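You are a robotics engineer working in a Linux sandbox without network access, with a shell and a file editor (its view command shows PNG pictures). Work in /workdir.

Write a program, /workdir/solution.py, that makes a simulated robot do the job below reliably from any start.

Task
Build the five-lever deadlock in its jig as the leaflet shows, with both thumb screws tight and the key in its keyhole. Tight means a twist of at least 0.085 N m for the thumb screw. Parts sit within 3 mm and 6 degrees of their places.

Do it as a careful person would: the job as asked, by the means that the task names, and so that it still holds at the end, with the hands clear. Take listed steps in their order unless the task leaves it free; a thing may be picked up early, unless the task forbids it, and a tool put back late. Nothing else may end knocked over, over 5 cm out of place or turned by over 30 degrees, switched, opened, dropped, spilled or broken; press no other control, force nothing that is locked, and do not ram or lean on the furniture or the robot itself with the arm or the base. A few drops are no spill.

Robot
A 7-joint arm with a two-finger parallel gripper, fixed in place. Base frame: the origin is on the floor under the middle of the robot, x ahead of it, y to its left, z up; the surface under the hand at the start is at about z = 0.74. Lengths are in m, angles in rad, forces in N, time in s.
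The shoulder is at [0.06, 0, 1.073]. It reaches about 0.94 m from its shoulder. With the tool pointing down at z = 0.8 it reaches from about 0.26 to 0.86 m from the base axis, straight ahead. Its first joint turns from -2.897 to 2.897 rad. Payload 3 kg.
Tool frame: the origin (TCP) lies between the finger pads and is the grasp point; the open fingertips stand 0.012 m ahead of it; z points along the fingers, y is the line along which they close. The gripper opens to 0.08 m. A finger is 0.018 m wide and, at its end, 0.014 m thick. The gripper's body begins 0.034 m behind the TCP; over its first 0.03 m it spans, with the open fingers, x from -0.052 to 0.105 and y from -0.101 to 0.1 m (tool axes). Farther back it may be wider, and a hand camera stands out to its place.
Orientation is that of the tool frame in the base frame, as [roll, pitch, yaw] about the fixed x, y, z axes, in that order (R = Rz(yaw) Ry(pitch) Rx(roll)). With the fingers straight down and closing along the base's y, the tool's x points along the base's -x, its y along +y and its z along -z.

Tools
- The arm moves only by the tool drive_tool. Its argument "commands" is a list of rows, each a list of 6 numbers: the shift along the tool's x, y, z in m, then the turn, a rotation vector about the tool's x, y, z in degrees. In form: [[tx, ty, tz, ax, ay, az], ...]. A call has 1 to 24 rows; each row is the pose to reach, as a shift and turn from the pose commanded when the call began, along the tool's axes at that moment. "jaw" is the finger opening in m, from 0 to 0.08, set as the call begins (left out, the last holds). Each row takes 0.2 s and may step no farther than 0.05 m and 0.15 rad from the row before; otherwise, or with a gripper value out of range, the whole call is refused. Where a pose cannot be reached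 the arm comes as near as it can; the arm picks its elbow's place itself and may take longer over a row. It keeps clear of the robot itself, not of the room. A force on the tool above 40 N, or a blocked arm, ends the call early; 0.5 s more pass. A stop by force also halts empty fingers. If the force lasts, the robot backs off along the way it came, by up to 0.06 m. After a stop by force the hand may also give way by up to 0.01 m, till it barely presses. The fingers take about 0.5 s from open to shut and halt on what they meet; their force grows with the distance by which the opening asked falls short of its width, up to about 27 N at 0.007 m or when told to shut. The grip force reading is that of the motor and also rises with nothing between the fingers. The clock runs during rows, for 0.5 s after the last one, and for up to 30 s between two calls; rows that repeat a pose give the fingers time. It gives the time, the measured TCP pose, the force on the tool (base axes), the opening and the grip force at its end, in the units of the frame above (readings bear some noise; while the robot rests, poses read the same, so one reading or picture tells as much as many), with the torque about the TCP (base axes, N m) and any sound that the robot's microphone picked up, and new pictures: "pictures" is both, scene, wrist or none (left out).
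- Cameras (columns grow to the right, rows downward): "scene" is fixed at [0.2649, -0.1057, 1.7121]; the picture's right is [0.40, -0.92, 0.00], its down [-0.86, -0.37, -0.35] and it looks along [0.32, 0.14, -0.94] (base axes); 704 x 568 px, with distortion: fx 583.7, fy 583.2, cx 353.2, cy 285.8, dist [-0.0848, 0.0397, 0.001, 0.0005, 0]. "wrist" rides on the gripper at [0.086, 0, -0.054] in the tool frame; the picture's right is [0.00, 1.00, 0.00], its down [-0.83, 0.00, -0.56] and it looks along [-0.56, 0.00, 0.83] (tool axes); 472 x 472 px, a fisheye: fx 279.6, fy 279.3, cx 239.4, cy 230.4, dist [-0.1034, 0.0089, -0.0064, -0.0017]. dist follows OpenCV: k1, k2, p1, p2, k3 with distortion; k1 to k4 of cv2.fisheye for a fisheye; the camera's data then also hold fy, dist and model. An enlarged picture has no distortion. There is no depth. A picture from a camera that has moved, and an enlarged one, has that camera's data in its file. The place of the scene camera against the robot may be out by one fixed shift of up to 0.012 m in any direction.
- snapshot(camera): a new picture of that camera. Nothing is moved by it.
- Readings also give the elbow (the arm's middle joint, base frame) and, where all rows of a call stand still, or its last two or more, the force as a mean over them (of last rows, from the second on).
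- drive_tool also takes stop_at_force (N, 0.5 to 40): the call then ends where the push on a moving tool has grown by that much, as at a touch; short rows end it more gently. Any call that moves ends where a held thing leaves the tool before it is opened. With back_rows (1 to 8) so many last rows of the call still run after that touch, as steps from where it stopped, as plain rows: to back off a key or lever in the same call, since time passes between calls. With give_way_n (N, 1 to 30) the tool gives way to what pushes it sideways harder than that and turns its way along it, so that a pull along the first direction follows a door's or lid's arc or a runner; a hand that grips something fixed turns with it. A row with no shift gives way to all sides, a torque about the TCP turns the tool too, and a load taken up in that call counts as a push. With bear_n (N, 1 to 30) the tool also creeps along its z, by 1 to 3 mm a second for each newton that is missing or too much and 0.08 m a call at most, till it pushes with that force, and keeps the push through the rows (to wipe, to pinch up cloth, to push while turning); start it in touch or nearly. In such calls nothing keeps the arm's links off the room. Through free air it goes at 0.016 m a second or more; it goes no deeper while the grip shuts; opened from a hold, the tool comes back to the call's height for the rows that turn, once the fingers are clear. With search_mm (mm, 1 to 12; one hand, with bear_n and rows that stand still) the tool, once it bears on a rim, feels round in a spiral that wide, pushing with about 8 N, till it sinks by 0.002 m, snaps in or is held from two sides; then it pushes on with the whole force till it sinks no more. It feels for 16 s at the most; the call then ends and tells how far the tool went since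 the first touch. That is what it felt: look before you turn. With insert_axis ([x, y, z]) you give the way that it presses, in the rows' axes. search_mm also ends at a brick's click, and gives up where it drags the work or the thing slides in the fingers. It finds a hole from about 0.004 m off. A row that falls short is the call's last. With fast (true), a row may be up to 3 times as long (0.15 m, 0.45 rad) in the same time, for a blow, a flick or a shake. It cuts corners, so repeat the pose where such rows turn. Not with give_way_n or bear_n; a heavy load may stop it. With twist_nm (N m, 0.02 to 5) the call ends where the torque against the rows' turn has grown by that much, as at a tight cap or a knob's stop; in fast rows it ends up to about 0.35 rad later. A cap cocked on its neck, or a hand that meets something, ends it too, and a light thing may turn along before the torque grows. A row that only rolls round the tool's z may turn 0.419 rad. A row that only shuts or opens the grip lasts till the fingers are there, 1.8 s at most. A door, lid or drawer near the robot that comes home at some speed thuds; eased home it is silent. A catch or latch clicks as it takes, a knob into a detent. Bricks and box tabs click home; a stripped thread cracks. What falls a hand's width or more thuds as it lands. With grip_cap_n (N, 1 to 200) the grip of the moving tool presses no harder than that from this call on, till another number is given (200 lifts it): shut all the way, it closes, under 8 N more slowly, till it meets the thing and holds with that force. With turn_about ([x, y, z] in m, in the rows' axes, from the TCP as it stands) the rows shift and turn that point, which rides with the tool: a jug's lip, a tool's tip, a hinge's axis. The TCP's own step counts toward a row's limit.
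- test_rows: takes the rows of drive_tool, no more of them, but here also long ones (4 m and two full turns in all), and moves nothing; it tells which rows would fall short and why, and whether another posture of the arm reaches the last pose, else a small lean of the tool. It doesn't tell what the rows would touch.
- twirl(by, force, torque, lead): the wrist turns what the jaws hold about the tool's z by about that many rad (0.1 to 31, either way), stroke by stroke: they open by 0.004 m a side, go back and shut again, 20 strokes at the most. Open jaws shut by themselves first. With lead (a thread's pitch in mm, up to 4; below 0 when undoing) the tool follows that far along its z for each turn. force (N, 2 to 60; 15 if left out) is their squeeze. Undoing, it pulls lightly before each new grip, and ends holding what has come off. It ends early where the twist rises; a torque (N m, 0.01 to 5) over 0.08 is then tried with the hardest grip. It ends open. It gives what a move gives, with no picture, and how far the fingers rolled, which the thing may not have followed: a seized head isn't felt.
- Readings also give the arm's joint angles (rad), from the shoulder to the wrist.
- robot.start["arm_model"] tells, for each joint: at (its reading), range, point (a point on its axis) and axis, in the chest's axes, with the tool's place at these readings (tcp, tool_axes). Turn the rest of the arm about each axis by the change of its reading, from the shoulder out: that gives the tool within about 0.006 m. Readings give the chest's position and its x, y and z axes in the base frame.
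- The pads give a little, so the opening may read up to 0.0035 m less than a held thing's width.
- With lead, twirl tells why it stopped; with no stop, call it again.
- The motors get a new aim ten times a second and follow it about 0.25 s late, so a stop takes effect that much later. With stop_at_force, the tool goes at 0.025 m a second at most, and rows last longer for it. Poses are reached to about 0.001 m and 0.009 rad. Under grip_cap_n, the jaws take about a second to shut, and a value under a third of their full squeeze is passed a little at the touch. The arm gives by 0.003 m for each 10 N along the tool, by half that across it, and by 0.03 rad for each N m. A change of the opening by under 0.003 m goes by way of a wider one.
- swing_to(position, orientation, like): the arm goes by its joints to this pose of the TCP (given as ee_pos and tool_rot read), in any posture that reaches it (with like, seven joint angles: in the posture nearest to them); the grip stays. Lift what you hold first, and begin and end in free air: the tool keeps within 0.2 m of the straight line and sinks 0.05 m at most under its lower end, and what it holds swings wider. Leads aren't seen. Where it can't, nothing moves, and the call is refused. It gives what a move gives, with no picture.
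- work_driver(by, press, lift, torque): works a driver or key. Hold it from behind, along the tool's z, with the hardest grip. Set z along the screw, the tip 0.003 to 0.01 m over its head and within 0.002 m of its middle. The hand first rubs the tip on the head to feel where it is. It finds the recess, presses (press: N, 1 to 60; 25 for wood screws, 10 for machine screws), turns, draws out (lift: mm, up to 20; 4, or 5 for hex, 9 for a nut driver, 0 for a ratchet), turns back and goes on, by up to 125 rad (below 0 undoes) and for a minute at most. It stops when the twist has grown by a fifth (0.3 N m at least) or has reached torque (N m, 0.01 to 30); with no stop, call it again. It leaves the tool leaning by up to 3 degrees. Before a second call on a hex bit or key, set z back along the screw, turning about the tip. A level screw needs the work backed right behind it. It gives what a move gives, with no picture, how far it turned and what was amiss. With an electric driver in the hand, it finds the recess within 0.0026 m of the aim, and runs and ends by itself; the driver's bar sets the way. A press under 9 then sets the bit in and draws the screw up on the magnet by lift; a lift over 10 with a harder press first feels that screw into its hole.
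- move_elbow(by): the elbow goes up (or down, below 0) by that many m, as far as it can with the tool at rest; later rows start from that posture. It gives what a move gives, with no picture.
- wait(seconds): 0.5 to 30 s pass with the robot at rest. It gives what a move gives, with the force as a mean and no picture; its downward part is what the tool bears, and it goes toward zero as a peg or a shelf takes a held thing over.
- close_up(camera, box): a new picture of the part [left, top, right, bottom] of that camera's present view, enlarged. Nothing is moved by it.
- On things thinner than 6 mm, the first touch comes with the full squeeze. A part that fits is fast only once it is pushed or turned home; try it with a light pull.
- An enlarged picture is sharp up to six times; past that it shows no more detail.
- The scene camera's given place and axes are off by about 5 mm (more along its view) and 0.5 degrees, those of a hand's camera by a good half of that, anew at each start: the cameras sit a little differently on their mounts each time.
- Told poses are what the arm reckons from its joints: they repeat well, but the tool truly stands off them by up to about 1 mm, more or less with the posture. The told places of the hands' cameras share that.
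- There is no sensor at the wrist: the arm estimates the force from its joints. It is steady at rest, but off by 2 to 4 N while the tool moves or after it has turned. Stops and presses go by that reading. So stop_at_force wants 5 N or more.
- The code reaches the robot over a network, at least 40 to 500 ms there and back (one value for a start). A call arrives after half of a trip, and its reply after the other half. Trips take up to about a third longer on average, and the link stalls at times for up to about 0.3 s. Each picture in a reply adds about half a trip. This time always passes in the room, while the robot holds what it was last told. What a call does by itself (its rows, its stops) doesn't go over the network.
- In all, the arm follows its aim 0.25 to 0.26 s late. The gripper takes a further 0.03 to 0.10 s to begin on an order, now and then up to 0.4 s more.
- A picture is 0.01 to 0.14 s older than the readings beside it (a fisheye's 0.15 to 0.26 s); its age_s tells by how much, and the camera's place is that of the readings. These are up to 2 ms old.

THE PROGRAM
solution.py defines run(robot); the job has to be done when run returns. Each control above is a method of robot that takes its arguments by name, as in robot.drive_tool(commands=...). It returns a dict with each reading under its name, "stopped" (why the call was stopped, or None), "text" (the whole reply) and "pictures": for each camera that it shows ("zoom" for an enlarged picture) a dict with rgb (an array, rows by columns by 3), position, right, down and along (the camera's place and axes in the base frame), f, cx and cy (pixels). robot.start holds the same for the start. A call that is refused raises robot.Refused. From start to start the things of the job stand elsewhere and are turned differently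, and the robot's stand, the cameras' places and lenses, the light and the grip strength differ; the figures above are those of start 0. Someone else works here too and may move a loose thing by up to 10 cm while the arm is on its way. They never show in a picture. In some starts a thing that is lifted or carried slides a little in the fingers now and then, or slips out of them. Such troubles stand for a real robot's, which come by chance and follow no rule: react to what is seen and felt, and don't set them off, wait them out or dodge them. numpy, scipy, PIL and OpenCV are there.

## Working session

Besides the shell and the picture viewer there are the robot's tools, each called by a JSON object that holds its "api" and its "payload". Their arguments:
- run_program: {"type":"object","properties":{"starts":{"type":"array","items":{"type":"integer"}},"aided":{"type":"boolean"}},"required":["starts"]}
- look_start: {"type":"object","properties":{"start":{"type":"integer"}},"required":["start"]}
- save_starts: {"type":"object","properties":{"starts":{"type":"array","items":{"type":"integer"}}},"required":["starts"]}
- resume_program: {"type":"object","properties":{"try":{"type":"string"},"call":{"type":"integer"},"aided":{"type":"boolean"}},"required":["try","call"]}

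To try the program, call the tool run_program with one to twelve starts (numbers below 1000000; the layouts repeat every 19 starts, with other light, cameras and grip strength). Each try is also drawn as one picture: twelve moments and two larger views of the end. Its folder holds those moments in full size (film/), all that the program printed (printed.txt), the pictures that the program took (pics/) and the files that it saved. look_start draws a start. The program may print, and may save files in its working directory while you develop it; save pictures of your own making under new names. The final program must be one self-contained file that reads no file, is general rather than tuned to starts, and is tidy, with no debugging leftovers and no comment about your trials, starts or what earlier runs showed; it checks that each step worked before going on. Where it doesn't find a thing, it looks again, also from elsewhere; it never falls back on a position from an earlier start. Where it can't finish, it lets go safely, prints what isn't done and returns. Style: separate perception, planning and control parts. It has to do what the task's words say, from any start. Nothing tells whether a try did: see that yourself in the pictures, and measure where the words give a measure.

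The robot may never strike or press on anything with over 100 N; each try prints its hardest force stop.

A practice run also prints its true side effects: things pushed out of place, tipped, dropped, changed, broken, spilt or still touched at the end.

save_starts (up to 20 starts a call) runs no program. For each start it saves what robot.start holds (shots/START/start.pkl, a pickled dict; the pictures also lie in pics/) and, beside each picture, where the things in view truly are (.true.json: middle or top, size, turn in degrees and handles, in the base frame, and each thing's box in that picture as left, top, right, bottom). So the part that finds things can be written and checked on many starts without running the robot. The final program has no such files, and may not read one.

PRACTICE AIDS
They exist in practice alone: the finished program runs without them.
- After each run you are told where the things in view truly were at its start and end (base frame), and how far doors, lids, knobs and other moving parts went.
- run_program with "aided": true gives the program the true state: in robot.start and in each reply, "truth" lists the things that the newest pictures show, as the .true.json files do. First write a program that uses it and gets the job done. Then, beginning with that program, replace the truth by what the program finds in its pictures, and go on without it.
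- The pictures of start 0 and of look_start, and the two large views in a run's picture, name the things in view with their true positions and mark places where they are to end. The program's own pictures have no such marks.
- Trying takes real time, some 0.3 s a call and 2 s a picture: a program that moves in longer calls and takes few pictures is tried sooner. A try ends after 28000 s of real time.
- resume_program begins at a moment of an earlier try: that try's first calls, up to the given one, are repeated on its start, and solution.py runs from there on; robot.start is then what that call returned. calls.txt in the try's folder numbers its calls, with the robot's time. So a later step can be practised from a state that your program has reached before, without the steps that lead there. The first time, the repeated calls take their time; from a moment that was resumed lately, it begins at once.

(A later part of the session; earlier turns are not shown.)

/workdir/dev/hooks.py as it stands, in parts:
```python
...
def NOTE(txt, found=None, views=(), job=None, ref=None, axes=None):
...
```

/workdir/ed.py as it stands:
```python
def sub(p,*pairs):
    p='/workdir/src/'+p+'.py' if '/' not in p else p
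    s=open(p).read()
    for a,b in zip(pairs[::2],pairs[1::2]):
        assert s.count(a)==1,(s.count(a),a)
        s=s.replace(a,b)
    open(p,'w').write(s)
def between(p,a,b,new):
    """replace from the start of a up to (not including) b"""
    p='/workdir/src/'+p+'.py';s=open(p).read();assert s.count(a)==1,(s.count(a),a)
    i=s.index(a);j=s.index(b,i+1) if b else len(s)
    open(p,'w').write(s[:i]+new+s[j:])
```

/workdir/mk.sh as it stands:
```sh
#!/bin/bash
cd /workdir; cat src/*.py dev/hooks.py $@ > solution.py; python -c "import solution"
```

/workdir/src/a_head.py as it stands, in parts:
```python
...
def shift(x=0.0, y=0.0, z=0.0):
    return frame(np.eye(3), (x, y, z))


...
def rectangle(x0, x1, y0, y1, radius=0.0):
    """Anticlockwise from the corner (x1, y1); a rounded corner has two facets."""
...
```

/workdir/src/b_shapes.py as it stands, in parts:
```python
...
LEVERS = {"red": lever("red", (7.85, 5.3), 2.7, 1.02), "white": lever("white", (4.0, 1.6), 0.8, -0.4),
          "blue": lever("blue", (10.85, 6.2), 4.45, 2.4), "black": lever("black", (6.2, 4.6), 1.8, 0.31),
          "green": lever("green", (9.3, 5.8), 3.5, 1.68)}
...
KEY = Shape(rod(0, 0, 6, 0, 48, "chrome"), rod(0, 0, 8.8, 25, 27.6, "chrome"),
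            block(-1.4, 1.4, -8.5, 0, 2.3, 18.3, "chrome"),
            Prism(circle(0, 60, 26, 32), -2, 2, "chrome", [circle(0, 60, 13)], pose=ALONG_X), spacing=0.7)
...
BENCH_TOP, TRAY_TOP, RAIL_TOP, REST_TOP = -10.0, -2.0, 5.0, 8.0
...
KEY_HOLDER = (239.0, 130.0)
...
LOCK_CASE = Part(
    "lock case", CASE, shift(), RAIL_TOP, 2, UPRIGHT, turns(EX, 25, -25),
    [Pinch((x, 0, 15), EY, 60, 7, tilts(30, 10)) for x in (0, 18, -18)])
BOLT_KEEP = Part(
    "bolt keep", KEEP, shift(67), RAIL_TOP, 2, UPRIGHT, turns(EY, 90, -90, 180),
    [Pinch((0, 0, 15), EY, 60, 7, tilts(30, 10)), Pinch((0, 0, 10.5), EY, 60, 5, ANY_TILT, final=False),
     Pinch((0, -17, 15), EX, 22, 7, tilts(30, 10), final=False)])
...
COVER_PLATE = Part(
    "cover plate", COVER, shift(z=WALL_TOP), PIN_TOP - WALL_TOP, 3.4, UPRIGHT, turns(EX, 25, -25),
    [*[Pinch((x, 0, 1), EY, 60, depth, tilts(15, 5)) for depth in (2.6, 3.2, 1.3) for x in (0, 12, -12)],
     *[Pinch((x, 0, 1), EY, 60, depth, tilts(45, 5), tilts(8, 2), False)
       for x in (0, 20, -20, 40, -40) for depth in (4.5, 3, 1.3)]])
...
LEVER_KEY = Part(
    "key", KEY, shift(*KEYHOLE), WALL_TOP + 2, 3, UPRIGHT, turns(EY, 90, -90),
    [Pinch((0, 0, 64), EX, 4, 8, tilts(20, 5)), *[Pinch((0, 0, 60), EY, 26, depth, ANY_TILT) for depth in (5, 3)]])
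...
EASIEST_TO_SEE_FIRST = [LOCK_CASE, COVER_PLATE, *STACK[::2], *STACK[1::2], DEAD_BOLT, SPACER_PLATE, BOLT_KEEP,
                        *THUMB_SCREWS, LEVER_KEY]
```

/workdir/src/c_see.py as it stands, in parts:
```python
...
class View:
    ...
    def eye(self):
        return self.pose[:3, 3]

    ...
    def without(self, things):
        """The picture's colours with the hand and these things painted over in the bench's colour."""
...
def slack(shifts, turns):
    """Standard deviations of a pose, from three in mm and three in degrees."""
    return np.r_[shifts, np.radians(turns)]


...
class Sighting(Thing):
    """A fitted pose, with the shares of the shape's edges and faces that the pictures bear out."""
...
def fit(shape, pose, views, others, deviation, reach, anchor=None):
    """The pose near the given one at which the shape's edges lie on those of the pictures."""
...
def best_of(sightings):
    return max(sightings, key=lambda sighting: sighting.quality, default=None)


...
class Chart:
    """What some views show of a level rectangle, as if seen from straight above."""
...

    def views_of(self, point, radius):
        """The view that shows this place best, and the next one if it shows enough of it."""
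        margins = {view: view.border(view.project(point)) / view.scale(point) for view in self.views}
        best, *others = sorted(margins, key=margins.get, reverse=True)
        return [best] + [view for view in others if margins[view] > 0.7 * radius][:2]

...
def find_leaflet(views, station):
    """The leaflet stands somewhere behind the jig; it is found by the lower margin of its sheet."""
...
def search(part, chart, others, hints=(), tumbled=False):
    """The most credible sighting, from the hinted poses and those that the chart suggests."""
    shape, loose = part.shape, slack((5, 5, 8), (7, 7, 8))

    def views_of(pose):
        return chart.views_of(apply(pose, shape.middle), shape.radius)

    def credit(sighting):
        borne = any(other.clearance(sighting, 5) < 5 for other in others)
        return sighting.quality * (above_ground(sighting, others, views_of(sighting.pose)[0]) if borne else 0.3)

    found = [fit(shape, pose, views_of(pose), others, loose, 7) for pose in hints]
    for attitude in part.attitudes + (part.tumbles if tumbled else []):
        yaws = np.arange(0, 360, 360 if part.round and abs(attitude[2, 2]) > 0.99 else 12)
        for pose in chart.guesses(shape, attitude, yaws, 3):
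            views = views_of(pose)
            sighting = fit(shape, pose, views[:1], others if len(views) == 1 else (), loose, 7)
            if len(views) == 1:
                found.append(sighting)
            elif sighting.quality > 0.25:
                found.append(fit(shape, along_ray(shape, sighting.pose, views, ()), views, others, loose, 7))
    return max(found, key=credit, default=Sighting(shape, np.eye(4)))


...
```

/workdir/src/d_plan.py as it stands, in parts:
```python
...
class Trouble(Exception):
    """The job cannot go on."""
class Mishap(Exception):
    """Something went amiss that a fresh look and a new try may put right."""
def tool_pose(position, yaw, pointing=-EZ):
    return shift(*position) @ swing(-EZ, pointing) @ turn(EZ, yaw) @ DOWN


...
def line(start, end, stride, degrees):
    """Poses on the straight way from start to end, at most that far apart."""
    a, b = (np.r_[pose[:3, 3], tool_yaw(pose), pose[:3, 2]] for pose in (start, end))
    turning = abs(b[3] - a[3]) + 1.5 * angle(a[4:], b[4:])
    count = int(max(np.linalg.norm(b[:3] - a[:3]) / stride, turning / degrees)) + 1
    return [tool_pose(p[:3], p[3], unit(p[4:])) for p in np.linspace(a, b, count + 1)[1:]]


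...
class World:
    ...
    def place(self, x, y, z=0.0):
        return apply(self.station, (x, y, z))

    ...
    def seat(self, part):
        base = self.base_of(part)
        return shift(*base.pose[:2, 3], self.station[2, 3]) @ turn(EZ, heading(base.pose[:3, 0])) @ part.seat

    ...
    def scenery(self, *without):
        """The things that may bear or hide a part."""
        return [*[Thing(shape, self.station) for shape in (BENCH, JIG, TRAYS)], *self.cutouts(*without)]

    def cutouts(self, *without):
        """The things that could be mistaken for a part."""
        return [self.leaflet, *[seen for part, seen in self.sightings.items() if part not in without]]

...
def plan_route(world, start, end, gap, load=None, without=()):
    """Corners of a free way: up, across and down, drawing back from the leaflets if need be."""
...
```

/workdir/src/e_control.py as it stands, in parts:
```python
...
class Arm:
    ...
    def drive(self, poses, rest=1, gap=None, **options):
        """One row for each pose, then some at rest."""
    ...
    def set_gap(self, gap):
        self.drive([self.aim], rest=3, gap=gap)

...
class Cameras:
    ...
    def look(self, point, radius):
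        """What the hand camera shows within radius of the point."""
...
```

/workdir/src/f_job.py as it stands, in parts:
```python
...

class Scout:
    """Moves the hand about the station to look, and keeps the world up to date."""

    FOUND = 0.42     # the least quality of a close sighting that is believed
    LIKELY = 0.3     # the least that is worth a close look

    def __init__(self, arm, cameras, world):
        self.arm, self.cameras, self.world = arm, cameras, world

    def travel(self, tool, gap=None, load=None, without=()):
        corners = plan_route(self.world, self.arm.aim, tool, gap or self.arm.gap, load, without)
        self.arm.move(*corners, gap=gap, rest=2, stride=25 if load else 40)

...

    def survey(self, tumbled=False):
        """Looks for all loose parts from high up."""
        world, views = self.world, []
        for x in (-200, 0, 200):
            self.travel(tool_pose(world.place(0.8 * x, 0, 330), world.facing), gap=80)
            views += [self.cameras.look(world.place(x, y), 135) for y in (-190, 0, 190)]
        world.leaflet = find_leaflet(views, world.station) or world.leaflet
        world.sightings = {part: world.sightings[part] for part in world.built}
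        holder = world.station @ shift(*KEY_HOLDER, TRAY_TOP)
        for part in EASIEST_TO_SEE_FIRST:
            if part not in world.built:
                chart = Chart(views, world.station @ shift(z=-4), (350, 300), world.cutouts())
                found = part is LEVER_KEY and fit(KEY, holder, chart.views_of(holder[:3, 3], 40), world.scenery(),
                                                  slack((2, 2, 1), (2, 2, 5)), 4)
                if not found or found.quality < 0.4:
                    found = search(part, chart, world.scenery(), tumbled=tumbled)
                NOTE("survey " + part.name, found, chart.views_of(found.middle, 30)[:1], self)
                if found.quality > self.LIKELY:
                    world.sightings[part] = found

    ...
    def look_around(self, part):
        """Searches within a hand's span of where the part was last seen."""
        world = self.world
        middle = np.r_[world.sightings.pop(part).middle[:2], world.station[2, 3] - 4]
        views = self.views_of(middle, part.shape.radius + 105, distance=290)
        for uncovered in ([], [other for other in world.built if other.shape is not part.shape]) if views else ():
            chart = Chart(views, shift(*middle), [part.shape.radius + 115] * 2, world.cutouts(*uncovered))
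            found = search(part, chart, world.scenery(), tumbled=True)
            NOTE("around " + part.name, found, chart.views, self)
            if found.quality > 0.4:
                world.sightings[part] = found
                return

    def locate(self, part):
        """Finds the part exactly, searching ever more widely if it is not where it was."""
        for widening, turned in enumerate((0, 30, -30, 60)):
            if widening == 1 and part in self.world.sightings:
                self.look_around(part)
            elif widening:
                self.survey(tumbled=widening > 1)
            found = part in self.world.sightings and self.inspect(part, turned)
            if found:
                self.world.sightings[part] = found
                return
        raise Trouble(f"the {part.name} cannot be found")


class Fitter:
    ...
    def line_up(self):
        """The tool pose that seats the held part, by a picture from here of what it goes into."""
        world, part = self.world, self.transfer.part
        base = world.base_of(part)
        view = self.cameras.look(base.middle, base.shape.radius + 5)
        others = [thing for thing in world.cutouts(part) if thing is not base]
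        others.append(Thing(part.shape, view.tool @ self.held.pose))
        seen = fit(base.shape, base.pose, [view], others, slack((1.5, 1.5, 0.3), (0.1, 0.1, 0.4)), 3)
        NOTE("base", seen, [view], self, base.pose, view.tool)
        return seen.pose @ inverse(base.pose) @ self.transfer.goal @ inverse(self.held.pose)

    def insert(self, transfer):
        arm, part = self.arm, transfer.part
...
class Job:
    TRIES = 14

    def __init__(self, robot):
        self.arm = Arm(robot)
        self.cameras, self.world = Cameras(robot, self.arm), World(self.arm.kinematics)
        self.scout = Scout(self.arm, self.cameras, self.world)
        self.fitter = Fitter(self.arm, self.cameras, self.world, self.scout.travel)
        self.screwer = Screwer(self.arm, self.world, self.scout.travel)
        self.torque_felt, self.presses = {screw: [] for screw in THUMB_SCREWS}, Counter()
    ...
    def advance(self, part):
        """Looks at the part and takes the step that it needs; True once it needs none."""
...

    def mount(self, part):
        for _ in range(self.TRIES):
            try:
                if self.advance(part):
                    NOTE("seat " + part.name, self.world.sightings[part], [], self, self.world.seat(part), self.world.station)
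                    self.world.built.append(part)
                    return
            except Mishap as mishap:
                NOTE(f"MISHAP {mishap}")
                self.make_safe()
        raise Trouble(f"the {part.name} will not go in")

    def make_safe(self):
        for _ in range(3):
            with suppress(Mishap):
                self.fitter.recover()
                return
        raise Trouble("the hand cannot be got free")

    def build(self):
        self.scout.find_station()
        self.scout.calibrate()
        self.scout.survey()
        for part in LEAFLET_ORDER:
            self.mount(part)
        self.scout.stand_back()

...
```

```bash
cd /workdir; cat > e.py <<'E'
from ed import *
sub('c_see', '''    def credit(sighting):
        borne =''', '''    def is_another_part(sighting):
        rivals = [other for other in others
                  if other.shape is not shape and np.linalg.norm(other.middle - sighting.middle) < 12]
        return any(fit(rival.shape, rival.pose, views_of(rival.pose), (), loose, 7).quality > sighting.quality + 0.15
                   for rival in rivals if rival.shape in LEVERS.values())

    def credit(sighting):
        if sighting.quality > 0.25 and is_another_part(sighting):
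            return 0
        borne =''',
'''    return max(found, key=credit, default=Sighting(shape, np.eye(4)))
''', '''    return max([Sighting(shape, np.eye(4)), *found], key=credit)
''')
sub('c_see', '''    def is_another_part(sighting):
        rivals = [other for other in others
                  if other.shape is not shape and np.linalg.norm(other.middle - sighting.middle) < 12]
        return any(fit(rival.shape, rival.pose, views_of(rival.pose), (), loose, 7).quality > sighting.quality + 0.15
                   for rival in rivals if rival.shape in LEVERS.values())
''', '''    def is_another_lever(sighting):
        rivals = [other for other in others if {shape, other.shape} <= {*LEVERS.values()}
                  and np.linalg.norm(other.middle - sighting.middle) < 12]
        return any(fit(rival.shape, rival.pose, views_of(rival.pose), (), loose, 7).quality > sighting.quality
                   for rival in rivals)
''', 'and is_another_part(', 'and is_another_lever(')
between('f_job', '    def survey(self', '    def views_of', '''    def seek(self, part, views, plane, half_size, tumbled):
        """Searches a level rectangle. A part that has tumbled may also lie on top of others."""
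        world, found = self.world, []
        for uncovered in ([], [other for other in world.sightings if other.shape is not part.shape])[:1 + tumbled]:
            chart = Chart(views, plane, half_size, world.cutouts(*uncovered))
            if part is LEVER_KEY:
                holder = world.station @ shift(*KEY_HOLDER, TRAY_TOP)
                found.append(fit(KEY, holder, chart.views_of(holder[:3, 3], 40), world.scenery(),
                                 slack((2, 2, 1), (2, 2, 5)), 4))
                if found[-1].quality > 0.4:
                    break
            found.append(search(part, chart, world.scenery(), tumbled=tumbled))
            NOTE(("survey " if len(views) > 2 else "around ") + part.name, found[-1], chart.views_of(found[-1].middle, 30)[:2], self)
            if found[-1].quality > self.CERTAIN:
                break
        return best_of(found)

    def survey(self, tumbled=False):
        """Looks for all loose parts from high up, first for those that lie as usual."""
        world, views = self.world, []
        for x in (-200, 0, 200):
            self.travel(tool_pose(world.place(0.8 * x, 0, 330), world.facing), gap=80)
            views += [self.cameras.look(world.place(x, y), 135) for y in (-190, 0, 190)]
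        world.leaflet = find_leaflet(views, world.station) or world.leaflet
        world.sightings = {part: world.sightings[part] for part in world.built}
        rounds = [(False, self.CERTAIN), (True, self.LIKELY)] if tumbled else [(False, self.LIKELY)]
        for (tumbles, least), part in product(rounds, EASIEST_TO_SEE_FIRST):
            if part not in world.sightings:
                found = self.seek(part, views, world.station @ shift(z=-4), (350, 300), tumbles)
                if found.quality > least:
                    world.sightings[part] = found

''')
between('f_job', '        for uncovered in ([], [other for other in world.built', '    def locate', '''        found = views and self.seek(part, views, shift(*middle), [part.shape.radius + 115] * 2, tumbled=True)
        if found and found.quality > self.LIKELY:
            world.sightings[part] = found

''')
sub('f_job', '''    FOUND = 0.42     # the least quality of a close sighting that is believed
''', '''    CERTAIN = 0.55   # the quality of a sighting that ends a search
    FOUND = 0.42     # the least that is believed after a close look
''', '''        for widening, turned in enumerate((0, 30, -30, 60)):''', '''        for widening, turned in enumerate((0, 30, -30, 60)):''',
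'''        NOTE("base", seen, [view], self, base.pose, view.tool)
''', '''        NOTE("base", seen, [view], self, base.pose, view.tool)
        if seen.edges < self.CLEARLY_SEEN:
            raise Displaced(f"the place for the {part.name} is not where it was")
''',
'''class Scout:''', '''class Displaced(Mishap):
    """What has been built is not seen where it should be."""


class Scout:''', 'TRIES = 14', 'TRIES = 24')
between('f_job', '    def mount(self', '    def make_safe', '''    def mount(self, part):
        for _ in range(self.TRIES):
            try:
                if self.advance(part):
                    NOTE("seat " + part.name, self.world.sightings[part], [], self, self.world.seat(part), self.world.station)
                    self.world.built.append(part)
                    return
            except Mishap as mishap:
                NOTE(f"MISHAP {mishap}")
                self.make_safe()
                if isinstance(mishap, Displaced) and BOLT_KEEP in self.world.built:
                    self.restore(COVER_PLATE if COVER_PLATE in self.world.built else LOCK_CASE)
        raise Trouble(f"the {part.name} will not go in")

    def restore(self, part):
        """Looks at a part again that has been built, and puts it back if it has left its seat."""
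        world = self.world
        contents = [other for other in world.built if part is LOCK_CASE and other not in (LOCK_CASE, BOLT_KEEP)]
        world.built = [other for other in world.built if other not in (part, *contents)]
        for other in contents:
            del world.sightings[other]
        self.mount(part)
        world.built += contents
        world.sightings.update({other: Sighting(other.shape, world.seat(other)) for other in contents})

''')
E
PYTHONPATH=. python e.py; grep -h " base e" runs/02[0-2]*/notes.txt | awk '{print substr($4,2,3)}' | sort | uniq -c | tr '\n' ' '; grep -h "survey" runs/022*/notes.txt | grep -E "^[0-9]+ c3[0-9] " | sed -E 's/^[0-9]+ c[0-9]+ survey //' | awk '{n=$1; for(i=1;i<=NF;i++) if($i~/^e0/){e=substr($i,2)+0; if(!(n in m)||e<m[n])m[n]=e}} END{for(n in m) printf "%s %s; ", n, m[n]}'
```

```text
      1 0.3      20 0.4     106 0.5     102 0.6      75 0.7      25 0.8 lock 0.32; spacer 0.78; key 0.49; red 0.76; white 0.77; thumb 0.45; bolt 0.48; black 0.72; cover 0.63; dead 0.61; green 0.77; blue 0.67; 
```

```bash
cd /workdir; grep -H " base e0.3" runs/02[0-2]*/notes.txt; cat > e.py <<'E'
from ed import *
sub('f_job', "if seen.edges < self.CLEARLY_SEEN:\n            raise Displaced", "if seen.edges < 0.7 * self.CLEARLY_SEEN:\n            raise Displaced")
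E
PYTHONPATH=. python e.py; cat > dev/drop.py <<'E'

_RNG = []
_travel = Scout.travel
def _t(self, tool, gap=None, load=None, without=()):
    if not _RNG: _RNG.append(np.random.default_rng(int(self.arm.robot.start['pictures']['scene']['rgb'][::9, ::9].sum())))
    rng = _RNG[0]; _RNG.append(without[0] if load else None)
    if load and _RNG.count(without[0]) == 1 and rng.random() < _P:
        c = plan_route(self.world, self.arm.aim, tool, self.arm.gap, load, without)
        P = [p for a, b in zip((self.arm.aim, *c), c) for p in line(a, b, 25, 7.5)]
        k = rng.integers(2, len(P) + 1); self.arm.drive(P[:k], rest=0); NOTE("FORCED DROP")
        with suppress(Mishap): self.arm.drive((P + [P[-1]])[k:k + 1], gap=self.arm.gap + 7)
        self.arm.set_gap(0); self.arm.set_gap(0)
        raise Mishap("dropped")
    _travel(self, tool, gap, load, without)
Scout.travel = _t; _P = 0.45; Job.TRIES = 12
_plan3 = Job.plan; _NG = [0]
def _p3(self, part):
    try: r = _plan3(self, part); _NG[0] = 0; return r
    except Mishap:
        _NG[0] += 1
        if _NG[0] >= 2: raise Trouble("no grip")
        raise
Job.plan = _p3
E
./mk.sh
```

```text
runs/020_start12/notes.txt:204 c609 base e0.30 f0.94 d[0.5 -0.3 0.1][-0.2 0. -0.3]
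```

{"api": "run_program", "payload": {"starts": [58,65,67,68,73,57,60,61,62,63,69,72]}}

```text
start 58: the program ran to its end; ended at 1401 s after 794 calls; force stops 0; side effects: none; picture: runs/033_start58/film.png
truly, at the start (base frame, m): lock case middle [0.139, 0.525, 0.753], turned 161.0 degrees; bolt keep middle [0.449, 0.635, 0.75], turned 96.0 degrees; dead bolt middle [0.27, 0.531, 0.749], turned 105.0 degrees; red lever middle [0.514, 0.445, 0.759], turned -45.0 degrees; white lever middle [0.417, 0.454, 0.759], turned -46.0 degrees; blue lever middle [0.558, 0.489, 0.759], turned -45.0 degrees; black lever middle [0.462, 0.395, 0.758], turned -45.0 degrees; green lever middle [0.46, 0.499, 0.759], turned -45.0 degrees; spacer plate middle [0.49, 0.53, 0.754], turned -46.0 degrees; cover plate middle [0.277, 0.795, 0.759], turned -45.0 degrees; lever key middle [0.596, 0.515, 0.784], turned -45.0 degrees; thumb screw middle [0.383, 0.379, 0.75], turned -51.0 degrees; thumb screw middle [0.666, 0.598, 0.75], turned 24.0 degrees; face cap middle [0.502, 0.27, 0.753], turned -45.0 degrees; detent ring middle [0.444, 0.229, 0.752], turned -45.0 degrees; contact rotor middle [0.484, 0.19, 0.757], turned -45.0 degrees
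truly, at the end (base frame, m): lock case middle [0.335, 0.592, 0.763], turned -45.0 degrees; bolt keep middle [0.382, 0.545, 0.76], turned -45.0 degrees; dead bolt middle [0.35, 0.585, 0.761], turned -46.0 degrees; cover plate middle [0.335, 0.593, 0.772], turned -46.0 degrees; lever key middle [0.322, 0.58, 0.786], turned -47.0 degrees; thumb screw middle [0.349, 0.549, 0.772], turned -62.0 degrees; thumb screw middle [0.322, 0.637, 0.772], turned -1.0 degrees; rivet middle [0.093, 0.793, 0.765], turned -45.0 degrees; rivet middle [0.127, 0.827, 0.765], turned -45.0 degrees; deadlock leaflet middle [0.504, 0.849, 0.873], turned -46.0 degrees; face cap middle [0.502, 0.27, 0.753], turned -45.0 degrees; detent ring middle [0.444, 0.229, 0.752], turned -45.0 degrees; locking bar middle [0.059, 0.827, 0.76], turned -45.0 degrees
The lock is built.
sim 1401 s, cpu 320 s, 794 calls

start 65: the simulator could not run this start; take another

start 67: the program ran to its end; ended at 1900 s after 810 calls; force stops 0; side effects: none; picture: runs/033_start67/film.png
truly, at the start (base frame, m): lock case middle [0.528, 0.126, 0.761], turned 19.0 degrees; bolt keep middle [0.413, 0.22, 0.75], turned 116.0 degrees; dead bolt middle [0.766, 0.039, 0.749], turned 151.0 degrees; red lever middle [0.624, -0.193, 0.759], turned -95.0 degrees; white lever middle [0.566, -0.125, 0.759], turned -90.0 degrees; blue lever middle [0.69, -0.199, 0.759], turned -90.0 degrees; black lever middle [0.566, -0.199, 0.759], turned -90.0 degrees; green lever middle [0.625, -0.11, 0.759], turned -92.0 degrees; spacer plate middle [0.688, -0.123, 0.759], turned -90.0 degrees; cover plate middle [0.708, 0.216, 0.759], turned -90.0 degrees; lever key middle [0.736, -0.207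, 0.784], turned -90.0 degrees; thumb screw middle [0.616, 0.0, 0.761], turned -72.0 degrees; thumb screw middle [0.624, -0.044, 0.761], turned -58.0 degrees; rivet middle [0.576, 0.345, 0.765], turned -90.0 degrees
truly, at the end (base frame, m): lock case middle [0.606, 0.032, 0.763], turned -91.0 degrees; bolt keep middle [0.605, -0.035, 0.76], turned -90.0 degrees; dead bolt middle [0.611, 0.015, 0.761], turned -91.0 degrees; cover plate middle [0.606, 0.032, 0.772], turned -91.0 degrees; lever key middle [0.589, 0.032, 0.786], turned -91.0 degrees; thumb screw middle [0.628, 0.072, 0.772], turned -92.0 degrees; thumb screw middle [0.584, -0.009, 0.772], turned -104.0 degrees; rivet middle [0.576, 0.345, 0.765], turned -90.0 degrees; rivet middle [0.624, 0.345, 0.765], turned -90.0 degrees; face cap middle [0.496, -0.314, 0.753], turned -90.0 degrees; detent ring middle [0.426, -0.302, 0.752], turned -90.0 degrees; locking bar middle [0.576, 0.393, 0.76], turned -90.0 degrees; deadlock leaflet middle [0.928, 0.111, 0.873], turned -90.0 degrees
The lock is built.
sim 1899 s, cpu 291 s, 810 calls

start 68: the program did not end by itself; ended at 691 s after 450 calls; force stops 0; side effects: none; picture: runs/033_start68/film.png
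truly, at the start (base frame, m): lock case middle [0.294, 0.616, 0.761], turned 151.0 degrees; bolt keep middle [0.385, 0.458, 0.75], turned -175.0 degrees; dead bolt middle [0.291, 0.749, 0.757], turned -61.0 degrees; red lever middle [0.616, 0.408, 0.759], turned -49.0 degrees; white lever middle [0.524, 0.421, 0.759], turned -46.0 degrees; blue lever middle [0.664, 0.454, 0.759], turned -45.0 degrees; black lever middle [0.576, 0.366, 0.759], turned -45.0 degrees; green lever middle [0.566, 0.463, 0.759], turned -45.0 degrees; spacer plate middle [0.613, 0.507, 0.759], turned -46.0 degrees; cover plate middle [0.383, 0.76, 0.759], turned -45.0 degrees; lever key middle [0.702, 0.48, 0.784], turned -45.0 degrees; thumb screw middle [0.371, 0.676, 0.758], turned 13.0 degrees; thumb screw middle [0.6, 0.633, 0.75], turned 47.0 degrees; rivet middle [0.198, 0.757, 0.765], turned -45.0 degrees; locking bar middle [0.164, 0.791, 0.76], turned -45.0 degrees; rivet middle [0.232, 0.791, 0.765], turned -45.0 degrees
truly, at the end (base frame, m): lock case middle [0.441, 0.557, 0.763], turned -45.0 degrees; bolt keep middle [0.488, 0.51, 0.76], turned -45.0 degrees; dead bolt middle [0.457, 0.55, 0.761], turned -46.0 degrees; white lever middle [0.444, 0.567, 0.759], turned -47.0 degrees; black lever middle [0.444, 0.566, 0.764], turned -46.0 degrees; green lever middle [0.444, 0.566, 0.766], turned -46.0 degrees; spacer plate middle [0.613, 0.507, 0.759], turned -46.0 degrees; cover plate middle [0.383, 0.76, 0.759], turned -45.0 degrees; lever key middle [0.702, 0.48, 0.784], turned -45.0 degrees; thumb screw middle [0.371, 0.676, 0.758], turned 13.0 degrees; thumb screw middle [0.6, 0.633, 0.75], turned 47.0 degrees; face cap middle [0.608, 0.235, 0.753], turned -45.0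 degrees; detent ring middle [0.55, 0.194, 0.752], turned -45.0 degrees; deadlock leaflet middle [0.711, 0.737, 0.873], turned -42.0 degrees; ignition housing middle [0.667, 0.176, 0.769], turned -55.0 degrees; contact rotor middle [0.59, 0.154, 0.757], turned -45.0 degrees

start 73: the program ran to its end; ended at 1597 s after 817 calls; force stops 0; side effects: none; picture: runs/033_start73/film.png
truly, at the start (base frame, m): lock case middle [0.275, 0.652, 0.761], turned 53.0 degrees; bolt keep middle [0.466, 0.597, 0.75], turned 4.0 degrees; dead bolt middle [0.282, 0.488, 0.753], turned -67.0 degrees; red lever middle [0.585, 0.374, 0.759], turned -45.0 degrees; white lever middle [0.487, 0.384, 0.759], turned -45.0 degrees; blue lever middle [0.629, 0.418, 0.759], turned -45.0 degrees; black lever middle [0.541, 0.33, 0.759], turned -45.0 degrees; green lever middle [0.524, 0.428, 0.759], turned -52.0 degrees; spacer plate middle [0.562, 0.476, 0.759], turned -45.0 degrees; cover plate middle [0.348, 0.724, 0.759], turned -45.0 degrees; lever key middle [0.667, 0.445, 0.784], turned -45.0 degrees; thumb screw middle [0.316, 0.573, 0.758], turned 78.0 degrees; thumb screw middle [0.437, 0.511, 0.761], turned -19.0 degrees; contact rotor middle [0.554, 0.119, 0.757], turned -45.0 degrees; switch base middle [0.591, 0.071, 0.76], turned -33.0 degrees; detent ring middle [0.515, 0.158, 0.752], turned -45.0 degrees
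truly, at the end (base frame, m): lock case middle [0.406, 0.522, 0.763], turned -46.0 degrees; bolt keep middle [0.453, 0.474, 0.76], turned -45.0 degrees; dead bolt middle [0.422, 0.515, 0.761], turned -46.0 degrees; spacer plate middle [0.407, 0.53, 0.769], turned -46.0 degrees; cover plate middle [0.406, 0.522, 0.772], turned -46.0 degrees; lever key middle [0.393, 0.509, 0.786], turned -46.0 degrees; thumb screw middle [0.393, 0.567, 0.772], turned 62.0 degrees; thumb screw middle [0.42, 0.478, 0.772], turned -44.0 degrees; rivet middle [0.163, 0.722, 0.765], turned -45.0 degrees; rivet middle [0.197, 0.756, 0.765], turned -45.0 degrees; face cap middle [0.573, 0.199, 0.753], turned -45.0 degrees; detent ring middle [0.515, 0.158, 0.752], turned -45.0 degrees; deadlock leaflet middle [0.621, 0.758, 0.873], turned -44.0 degrees; locking bar middle [0.129, 0.756, 0.76], turned -45.0 degrees
The lock is built.
sim 1597 s, cpu 461 s, 817 calls

start 57: the program ran to its end; ended at 1350 s after 740 calls; force stops 0; side effects: none; picture: runs/033_start57/film.png
truly, at the start (base frame, m): lock case middle [0.44, 0.089, 0.753], turned 95.0 degrees; bolt keep middle [0.531, 0.212, 0.758], turned 61.0 degrees; dead bolt middle [0.731, 0.043, 0.749], turned 2.0 degrees; red lever middle [0.626, -0.147, 0.759], turned -89.0 degrees; white lever middle [0.565, -0.063, 0.759], turned -86.0 degrees; blue lever middle [0.69, -0.149, 0.759], turned -90.0 degrees; black lever middle [0.566, -0.149, 0.759], turned -90.0 degrees; green lever middle [0.628, -0.061, 0.759], turned -82.0 degrees; spacer plate middle [0.688, -0.073, 0.759], turned -90.0 degrees; cover plate middle [0.698, 0.257, 0.759], turned -85.0 degrees; lever key middle [0.736, -0.157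, 0.784], turned -90.0 degrees; thumb screw middle [0.536, 0.125, 0.75], turned -53.0 degrees; thumb screw middle [0.57, 0.003, 0.761], turned 55.0 degrees; detent ring middle [0.426, -0.252, 0.752], turned -90.0 degrees; face cap middle [0.496, -0.264, 0.753], turned -90.0 degrees; contact rotor middle [0.426, -0.308, 0.757], turned -90.0 degrees
truly, at the end (base frame, m): lock case middle [0.606, 0.082, 0.763], turned -91.0 degrees; bolt keep middle [0.605, 0.015, 0.76], turned -90.0 degrees; dead bolt middle [0.611, 0.066, 0.761], turned -91.0 degrees; cover plate middle [0.606, 0.082, 0.772], turned -91.0 degrees; lever key middle [0.588, 0.083, 0.786], turned -91.0 degrees; thumb screw middle [0.584, 0.041, 0.772], turned -45.0 degrees; thumb screw middle [0.628, 0.123, 0.772], turned 10.0 degrees; rivet middle [0.576, 0.395, 0.765], turned -90.0 degrees; rivet middle [0.624, 0.395, 0.765], turned -90.0 degrees; deadlock leaflet middle [0.911, -0.008, 0.873], turned -90.0 degrees; face cap middle [0.496, -0.264, 0.753], turned -90.0 degrees; detent ring middle [0.426, -0.252, 0.752], turned -90.0 degrees; locking bar middle [0.576, 0.443, 0.76], turned -90.0 degrees
The lock is built.
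sim 1350 s, cpu 283 s, 740 calls

start 60: the simulator could not run this start; take another

start 61: the simulator could not run this start; take another

start 62: the simulator could not run this start; take another

start 63: the program ran to its end; ended at 1514 s after 742 calls; force stops 1, the hardest at 51 N; side effects: none; picture: runs/033_start63/film.png
truly, at the start (base frame, m): lock case middle [0.5, 0.396, 0.761], turned 57.0 degrees; bolt keep middle [0.688, 0.121, 0.75], turned -76.0 degrees; dead bolt middle [0.47, 0.223, 0.755], turned -167.0 degrees; red lever middle [0.568, -0.048, 0.758], turned -90.0 degrees; white lever middle [0.508, 0.036, 0.759], turned -90.0 degrees; blue lever middle [0.64, -0.049, 0.759], turned -90.0 degrees; black lever middle [0.516, -0.049, 0.759], turned -90.0 degrees; green lever middle [0.582, 0.029, 0.759], turned -85.0 degrees; spacer plate middle [0.638, 0.027, 0.759], turned -90.0 degrees; cover plate middle [0.649, 0.362, 0.759], turned -90.0 degrees; lever key middle [0.686, -0.057, 0.784], turned -90.0 degrees; thumb screw middle [0.402, 0.097, 0.75], turned 142.0 degrees; thumb screw middle [0.437, 0.144, 0.75], turned -44.0 degrees; face cap middle [0.446, -0.164, 0.753], turned -90.0 degrees; detent ring middle [0.376, -0.152, 0.752], turned -90.0 degrees; ignition housing middle [0.446, -0.247, 0.769], turned -100.0 degrees
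truly, at the end (base frame, m): lock case middle [0.556, 0.182, 0.763], turned -90.0 degrees; bolt keep middle [0.556, 0.115, 0.76], turned -89.0 degrees; dead bolt middle [0.561, 0.165, 0.761], turned -91.0 degrees; cover plate middle [0.556, 0.182, 0.772], turned -91.0 degrees; lever key middle [0.538, 0.182, 0.786], turned -91.0 degrees; thumb screw middle [0.534, 0.141, 0.772], turned 129.0 degrees; thumb screw middle [0.578, 0.222, 0.772], turned -43.0 degrees; rivet middle [0.526, 0.495, 0.765], turned -90.0 degrees; rivet middle [0.574, 0.495, 0.765], turned -90.0 degrees; deadlock leaflet middle [0.857, 0.203, 0.873], turned -83.0 degrees; face cap middle [0.446, -0.164, 0.753], turned -90.0 degrees; detent ring middle [0.376, -0.152, 0.752], turned -90.0 degrees; locking bar middle [0.526, 0.543, 0.76], turned -90.0 degrees
The lock is built.
sim 1514 s, cpu 272 s, 742 calls

start 69: the program ran to its end; ended at 1437 s after 701 calls; force stops 0; side effects: none; picture: runs/033_start69/film.png
truly, at the start (base frame, m): lock case middle [0.528, -0.221, 0.761], turned -129.0 degrees; bolt keep middle [0.606, -0.268, 0.758], turned -7.0 degrees; dead bolt middle [0.438, -0.143, 0.749], turned 43.0 degrees; red lever middle [0.339, -0.549, 0.759], turned -135.0 degrees; white lever middle [0.349, -0.452, 0.759], turned -135.0 degrees; blue lever middle [0.385, -0.594, 0.759], turned -136.0 degrees; black lever middle [0.295, -0.506, 0.759], turned -135.0 degrees; green lever middle [0.393, -0.496, 0.759], turned -135.0 degrees; spacer plate middle [0.435, -0.538, 0.759], turned -135.0 degrees; cover plate middle [0.689, -0.313, 0.759], turned -135.0 degrees; lever key middle [0.409, -0.631, 0.784], turned -135.0 degrees; thumb screw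 middle [0.401, -0.661, 0.758], turned -144.0 degrees; thumb screw middle [0.53, -0.478, 0.75], turned 101.0 degrees; rivet middle [0.687, -0.128, 0.765], turned -135.0 degrees; rivet middle [0.721, -0.162, 0.765], turned -135.0 degrees; locking bar middle [0.721, -0.094, 0.76], turned -135.0 degrees
truly, at the end (base frame, m): lock case middle [0.486, -0.37, 0.763], turned -135.0 degrees; bolt keep middle [0.439, -0.418, 0.76], turned -134.0 degrees; dead bolt middle [0.479, -0.386, 0.761], turned -136.0 degrees; cover plate middle [0.486, -0.37, 0.772], turned -135.0 degrees; lever key middle [0.474, -0.357, 0.786], turned -136.0 degrees; thumb screw middle [0.531, -0.357, 0.772], turned -49.0 degrees; thumb screw middle [0.442, -0.384, 0.772], turned 86.0 degrees; rivet middle [0.687, -0.128, 0.765], turned -135.0 degrees; rivet middle [0.721, -0.162, 0.765], turned -135.0 degrees; deadlock leaflet middle [0.676, -0.596, 0.873], turned -131.0 degrees; face cap middle [0.164, -0.537, 0.753], turned -135.0 degrees; detent ring middle [0.123, -0.479, 0.752], turned -135.0 degrees; locking bar middle [0.721, -0.094, 0.76], turned -135.0 degrees
The lock is built.
sim 1437 s, cpu 288 s, 701 calls

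start 72: the program ran to its end; ended at 1796 s after 900 calls; force stops 0; side effects: none; picture: runs/033_start72/film.png
truly, at the start (base frame, m): lock case middle [0.338, 0.298, 0.753], turned 158.0 degrees; bolt keep middle [0.199, 0.579, 0.755], turned 83.0 degrees; dead bolt middle [0.312, 0.61, 0.757], turned -64.0 degrees; red lever middle [0.62, 0.339, 0.759], turned -45.0 degrees; white lever middle [0.522, 0.349, 0.759], turned -45.0 degrees; blue lever middle [0.664, 0.383, 0.759], turned -45.0 degrees; black lever middle [0.576, 0.295, 0.759], turned -45.0 degrees; green lever middle [0.566, 0.393, 0.759], turned -45.0 degrees; spacer plate middle [0.601, 0.44, 0.759], turned -48.0 degrees; cover plate middle [0.377, 0.696, 0.759], turned -45.0 degrees; lever key middle [0.702, 0.41, 0.784], turned -45.0 degrees; thumb screw middle [0.295, 0.553, 0.758], turned -76.0 degrees; thumb screw middle [0.473, 0.485, 0.761], turned 86.0 degrees; detent ring middle [0.55, 0.123, 0.752], turned -45.0 degrees; face cap middle [0.608, 0.164, 0.753], turned -45.0 degrees; contact rotor middle [0.59, 0.084, 0.757], turned -45.0 degrees
truly, at the end (base frame, m): lock case middle [0.441, 0.486, 0.763], turned -45.0 degrees; bolt keep middle [0.488, 0.44, 0.76], turned -45.0 degrees; dead bolt middle [0.456, 0.48, 0.761], turned -46.0 degrees; cover plate middle [0.441, 0.487, 0.772], turned -46.0 degrees; lever key middle [0.428, 0.474, 0.787], turned -46.0 degrees; thumb screw middle [0.428, 0.531, 0.772], turned -97.0 degrees; thumb screw middle [0.455, 0.443, 0.772], turned -42.0 degrees; deadlock leaflet middle [0.649, 0.671, 0.873], turned -44.0 degrees; rivet middle [0.198, 0.687, 0.765], turned -45.0 degrees; rivet middle [0.232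, 0.721, 0.765], turned -45.0 degrees; face cap middle [0.608, 0.164, 0.753], turned -45.0 degrees; detent ring middle [0.55, 0.123, 0.752], turned -45.0 degrees; locking bar middle [0.164, 0.721, 0.76], turned -45.0 degrees
The lock is built.
sim 1796 s, cpu 383 s, 900 calls
```

```bash
cd /workdir && ls && wc -l src/*.py dev/*.py && ls runs | tail -20 && free -g && nproc && df -h . | tail -1
```

```text
data
dev
e.py
ed.py
mk.sh
mont.py
n1.sh
nt.sh
pics
rs.sh
runs
shots
solution.py
src
start0
   370 src/a_head.py
   212 src/b_shapes.py
   450 src/c_see.py
   562 src/d_plan.py
   158 src/e_control.py
   465 src/f_job.py
    17 dev/_rs.py
    53 dev/base0.py
    42 dev/cal0.py
    30 dev/col.py
    60 dev/core.py
    64 dev/core1.py
    23 dev/drop.py
    28 dev/fit1.py
    21 dev/fit2.py
    35 dev/fit3.py
    43 dev/fit4.py
    72 dev/hooks.py
    22 dev/lay.py
    41 dev/meas.py
     3 dev/noscrew.py
    36 dev/plan_t.py
    31 dev/play.py
     5 dev/q.py
    27 dev/reg.py
    35 dev/replay.py
    10 dev/show.py
     9 dev/t.py
     8 dev/t2.py
     1 dev/tries.py
     1 dev/u.py
     1 dev/u10.py
    16 dev/upto.py
    34 dev/x1.py
    31 dev/x2.py
    19 dev/x3.py
    35 dev/x4.py
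    35 dev/x5.py
    36 dev/x6.py
    34 dev/x7.py
    24 dev/x8.py
  3199 total
025_start56
026_start52
027_start52
028_start46
029_start46
030_start46
031_start49
032_start49
033_start57
033_start58
033_start60
033_start61
033_start62
033_start63
033_start65
033_start67
033_start68
033_start69
033_start72
033_start73
               total        used        free      shared  buff/cache   available
Mem:               3           0           3           0           0           3
Swap:              0           0           0
2
/dev/vda        252G  9.4G   72G  12% /
```

```bash
cd /workdir && cat dev/hooks.py && cat mk.sh rs.sh nt.sh n1.sh && cat dev/drop.py
```

```text
# ---- dev hooks
import pickle, traceback, time
np.set_printoptions(precision=1, suppress=True, linewidth=200)
_N = [0]; _LOG = []
def overlay(v,things,k=1.0,txt='',others=(),gam=.75):
    im=cv2.resize((255*(np.clip(v.rgb[...,::-1],0,255)/255.)**gam).astype('u1'),None,fx=k,fy=k,interpolation=cv2.INTER_CUBIC if k>1 else cv2.INTER_AREA)
    for t in things:
        e=t.shape.edges_seen_from(apply(inverse(t.pose),v.eye),300)
        if not len(e): continue
        ok=v.shows(apply(t.pose,e.lifted),others)
        for p,o in zip(v.project(apply(t.pose,e.point)),ok):
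            if abs(p).max()<5e3: cv2.circle(im,tuple(np.round(((p+.5)*k-.5)*16).astype(int).tolist()),11,(0,255,0) if o else (0,0,255),-1,cv2.LINE_AA,4)
    cv2.putText(im,txt,(3,18),0,.7,(0,255,255),2);return im
def NOTE(txt, found=None, views=(), job=None, ref=None, axes=None):
    _N[0] += 1; job = job or _JOB[0]; arm = job.arm
    J = job.world.station if job.world.station is not None else np.eye(4)
    s = f"{_N[0]} c{len(_LOG)} {txt}"
    def rel(a, b, ax):
        d = step_between(a, b); return f"{d[:3] @ ax[:3,:3]}{np.degrees(d[3:]) @ ax[:3,:3]}"
    if found is not None:
        L = inverse(J) @ found.pose
        s += f" e{found.edges:.2f} f{found.faces:.2f} " + (f"{L[:3,3]} y{heading(L[:3,0]):.1f} t{found.tilt:.1f}" if ref is None else "d" + rel(ref, found.pose, axes))
    elif ref is not None:
        s += f" err{rel(ref, arm.pose, J)} F{arm.force @ J[:3,:3]} gap {arm.gap:.1f}"
    open('notes.txt', 'a').write(' '.join(s.split()).replace('[ ','[').replace(' ]',']') + '\n')
    for k, v in enumerate(views):
        cv2.imwrite(f'n{_N[0]:03d}_{k}.jpg', overlay(v, [found] if found is not None else [], 1, f"{_N[0]} {txt}"))
class _Rec:
    def __init__(s, r): s._r = r; s.start = r.start; s.Refused = r.Refused; s.t = 0
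    def __getattr__(s, n):
        f = getattr(s._r, n)
        def g(**kw):
            try: r = f(**kw)
            except s.Refused as e:
                _LOG.append((n, kw, str(e))); NOTE(f'REFUSED {n} {e}'); raise
            _LOG.append((n, kw, r)); s.t = r.get('time', s.t)
            if r.get('stopped') and 'asked for' not in r['stopped']: NOTE(f"STOPPED {n} {r['stopped'][:140 if n=='twirl' else 70]} F{r.get('contact_force')}")
            for k in r:
                if 'sound' in k or 'hear' in k: NOTE(f"SOUND {k} {r[k]}")
            return r
        return g
_JOB = [None]; _init = Job.__init__
def _i(self, robot): _JOB[0] = self; _init(self, robot)
Job.__init__ = _i
_run = run
def run(robot):
    r = _Rec(robot); t = time.process_time()
    try: _run(r)
    except Exception: print(traceback.format_exc()[-500:])
    print(f'sim {r.t:.0f} s, cpu {time.process_time()-t:.0f} s, {len(_LOG)} calls')
    pickle.dump((robot.start, _LOG), open('log.pkl', 'wb'))
_plan = Job.plan
def _p(self, part, *a):
    w = self.world
    pickle.dump((w.station, w.leaflet.pose, {p.name: s.pose for p, s in w.sightings.items()}, [p.name for p in w.built], part.name, {k: v for k, v in self.arm.robot.start.items() if k != 'pictures'}), open(f'w{_N[0]:03d}.pkl', 'wb'))
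    r = _plan(self, part, *a); tr = r[-1] if isinstance(r, tuple) else r
    NOTE(f"PLAN {describe(tr, w)}")
    return r
def describe(tr, w):
    if isinstance(tr, Push): return f"push {tr.part.name} {apply(inverse(w.station),tr.path[0][:3,3]).round()} to {apply(inverse(w.station),tr.path[-1][:3,3]).round()} t{angle(tr.path[0][:3,2],-EZ):.0f} y{tool_yaw(tr.path[0])-w.facing:.0f}"
    return f"{tr.part.name} to {apply(inverse(w.station),tr.goal[:3,3]).round()} p{tr.part.pinches.index(tr.pinch)} cost{tr.cost:.0f} o{tr.opening-tr.pinch.width:.0f} f{tr.fall:.1f} t{angle((tr.source@tr.grip)[:3,2],-EZ):.0f}/{angle((tr.goal@tr.grip)[:3,2],-EZ):.0f} y{tool_yaw(tr.source@tr.grip)-w.facing:.0f}/{tool_yaw(tr.goal@tr.grip)-w.facing:.0f} {[b.name for b in tr.blockers] or ''}"
Job.plan = _p

_mount = Job.mount
def _m(self, part):
    w, c, a = self.world, self.cameras, self.arm
    lens = {k: {**v, 'rgb': v['rgb'].shape} for k, v in c.lenses.items()}
    pickle.dump(dict(J=w.station, L=w.leaflet.pose, S={p.name: s.pose for p, s in w.sightings.items()}, B=[p.name for p in w.built], cam=(c.mount, None, c.bench_colour), lens=lens, arm=(None, a.aim), start={k: v for k, v in a.robot.start.items() if k not in ('pictures', 'truth')}), open(f's{LEAFLET_ORDER.index(part):02d}_{len(_LOG)}.pkl', 'wb'))
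    return _mount(self, part)
Job.mount = _m
#!/bin/bash
cd /workdir; cat src/*.py dev/hooks.py $@ > solution.py; python -c "import solution"
#!/bin/bash
# ./rs.sh RUNDIRGLOB partIndex [extra.py]: build a solution that resumes at that part
cd /workdir; f=$(ls runs/$1/s$2_*.pkl); echo $f
python - $f > dev/_rs.py <<'X'
import sys,base64
print(f"""
import base64
_S = pickle.loads(base64.b64decode({base64.b64encode(open(sys.argv[1],'rb').read())!r}))
_init2 = Job.__init__
def _i2(self, robot):
    now = robot.start
    robot.start = dict(_S['start'], pictures={{k: dict(v, rgb=np.zeros(v['rgb'], 'u1')) for k, v in _S['lens'].items()}})
    _init2(self, robot); w, c, a = self.world, self.cameras, self.arm; PN = {{p.name: p for p in LEAFLET_ORDER}}
    a._note(now if 'ee_pos' in now else robot.wait(seconds=.5)); a.aim = _S['arm'][1] if separation(_S['arm'][1], a.pose)[0] < 2 else a.pose
    c.mount, _, c.bench_colour = _S['cam']
    w.station, w.leaflet = _S['J'], Thing(LEAFLET, _S['L']); w.built = [PN[k] for k in _S['B']]; w.sightings = {{PN[k]: Sighting(PN[k].shape, p) for k, p in _S['S'].items()}}
Job.__init__ = _i2
def _b(self):
    for part in LEAFLET_ORDER[len(self.world.built):_UNTIL]: self.mount(part)
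    self.scout.stand_back()
Job.build = _b; _UNTIL = 99
""")
X
./mk.sh dev/_rs.py $3
#!/bin/bash
# compact notes of the latest run(s)
cd /workdir/runs; n=${1:-$(ls | tail -1 | cut -c1-3)}
for d in $n*; do echo "== $d"; grep -Ev "${2:-survey|hover}" $d/notes.txt | sed -E 's/ c[0-9]+ / /; s/-0\. /0 /g; s/-0\.\]/0]/g; s/\. / /g; s/\.\]/]/g; s/([ [-])0\./\1./g; s/ (lever|plate)//' | cut -c1-330; done
#!/bin/bash
# ./n1.sh RUN from-regex count [exclude]
cd /workdir/runs; grep -m1 -A${3:-30} -E "$2" $1/notes.txt | grep -Ev "${4:-^zzz}" | sed -E 's/-0\. /0 /g; s/-0\.\]/0]/g; s/\. / /g; s/\.\]/]/g; s/([ [-])0\./\1./g; s/ (lever|plate|thumb|dead)//; s/drive_tool stopped in//; s/; the commanded pose is( now the measured one)?//' | cut -c1-150

_RNG = []
_travel = Scout.travel
def _t(self, tool, gap=None, load=None, without=()):
    if not _RNG: _RNG.append(np.random.default_rng(int(self.arm.robot.start['pictures']['scene']['rgb'][::9, ::9].sum())))
    rng = _RNG[0]; _RNG.append(without[0] if load else None)
    if load and _RNG.count(without[0]) == 1 and rng.random() < _P:
        c = plan_route(self.world, self.arm.aim, tool, self.arm.gap, load, without)
        P = [p for a, b in zip((self.arm.aim, *c), c) for p in line(a, b, 25, 7.5)]
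        k = rng.integers(2, len(P) + 1); self.arm.drive(P[:k], rest=0); NOTE("FORCED DROP")
        with suppress(Mishap): self.arm.drive((P + [P[-1]])[k:k + 1], gap=self.arm.gap + 7)
        self.arm.set_gap(0); self.arm.set_gap(0)
        raise Mishap("dropped")
    _travel(self, tool, gap, load, without)
Scout.travel = _t; _P = 0.45; Job.TRIES = 12
_plan3 = Job.plan; _NG = [0]
def _p3(self, part):
    try: r = _plan3(self, part); _NG[0] = 0; return r
    except Mishap:
        _NG[0] += 1
        if _NG[0] >= 2: raise Trouble("no grip")
        raise
Job.plan = _p3
```

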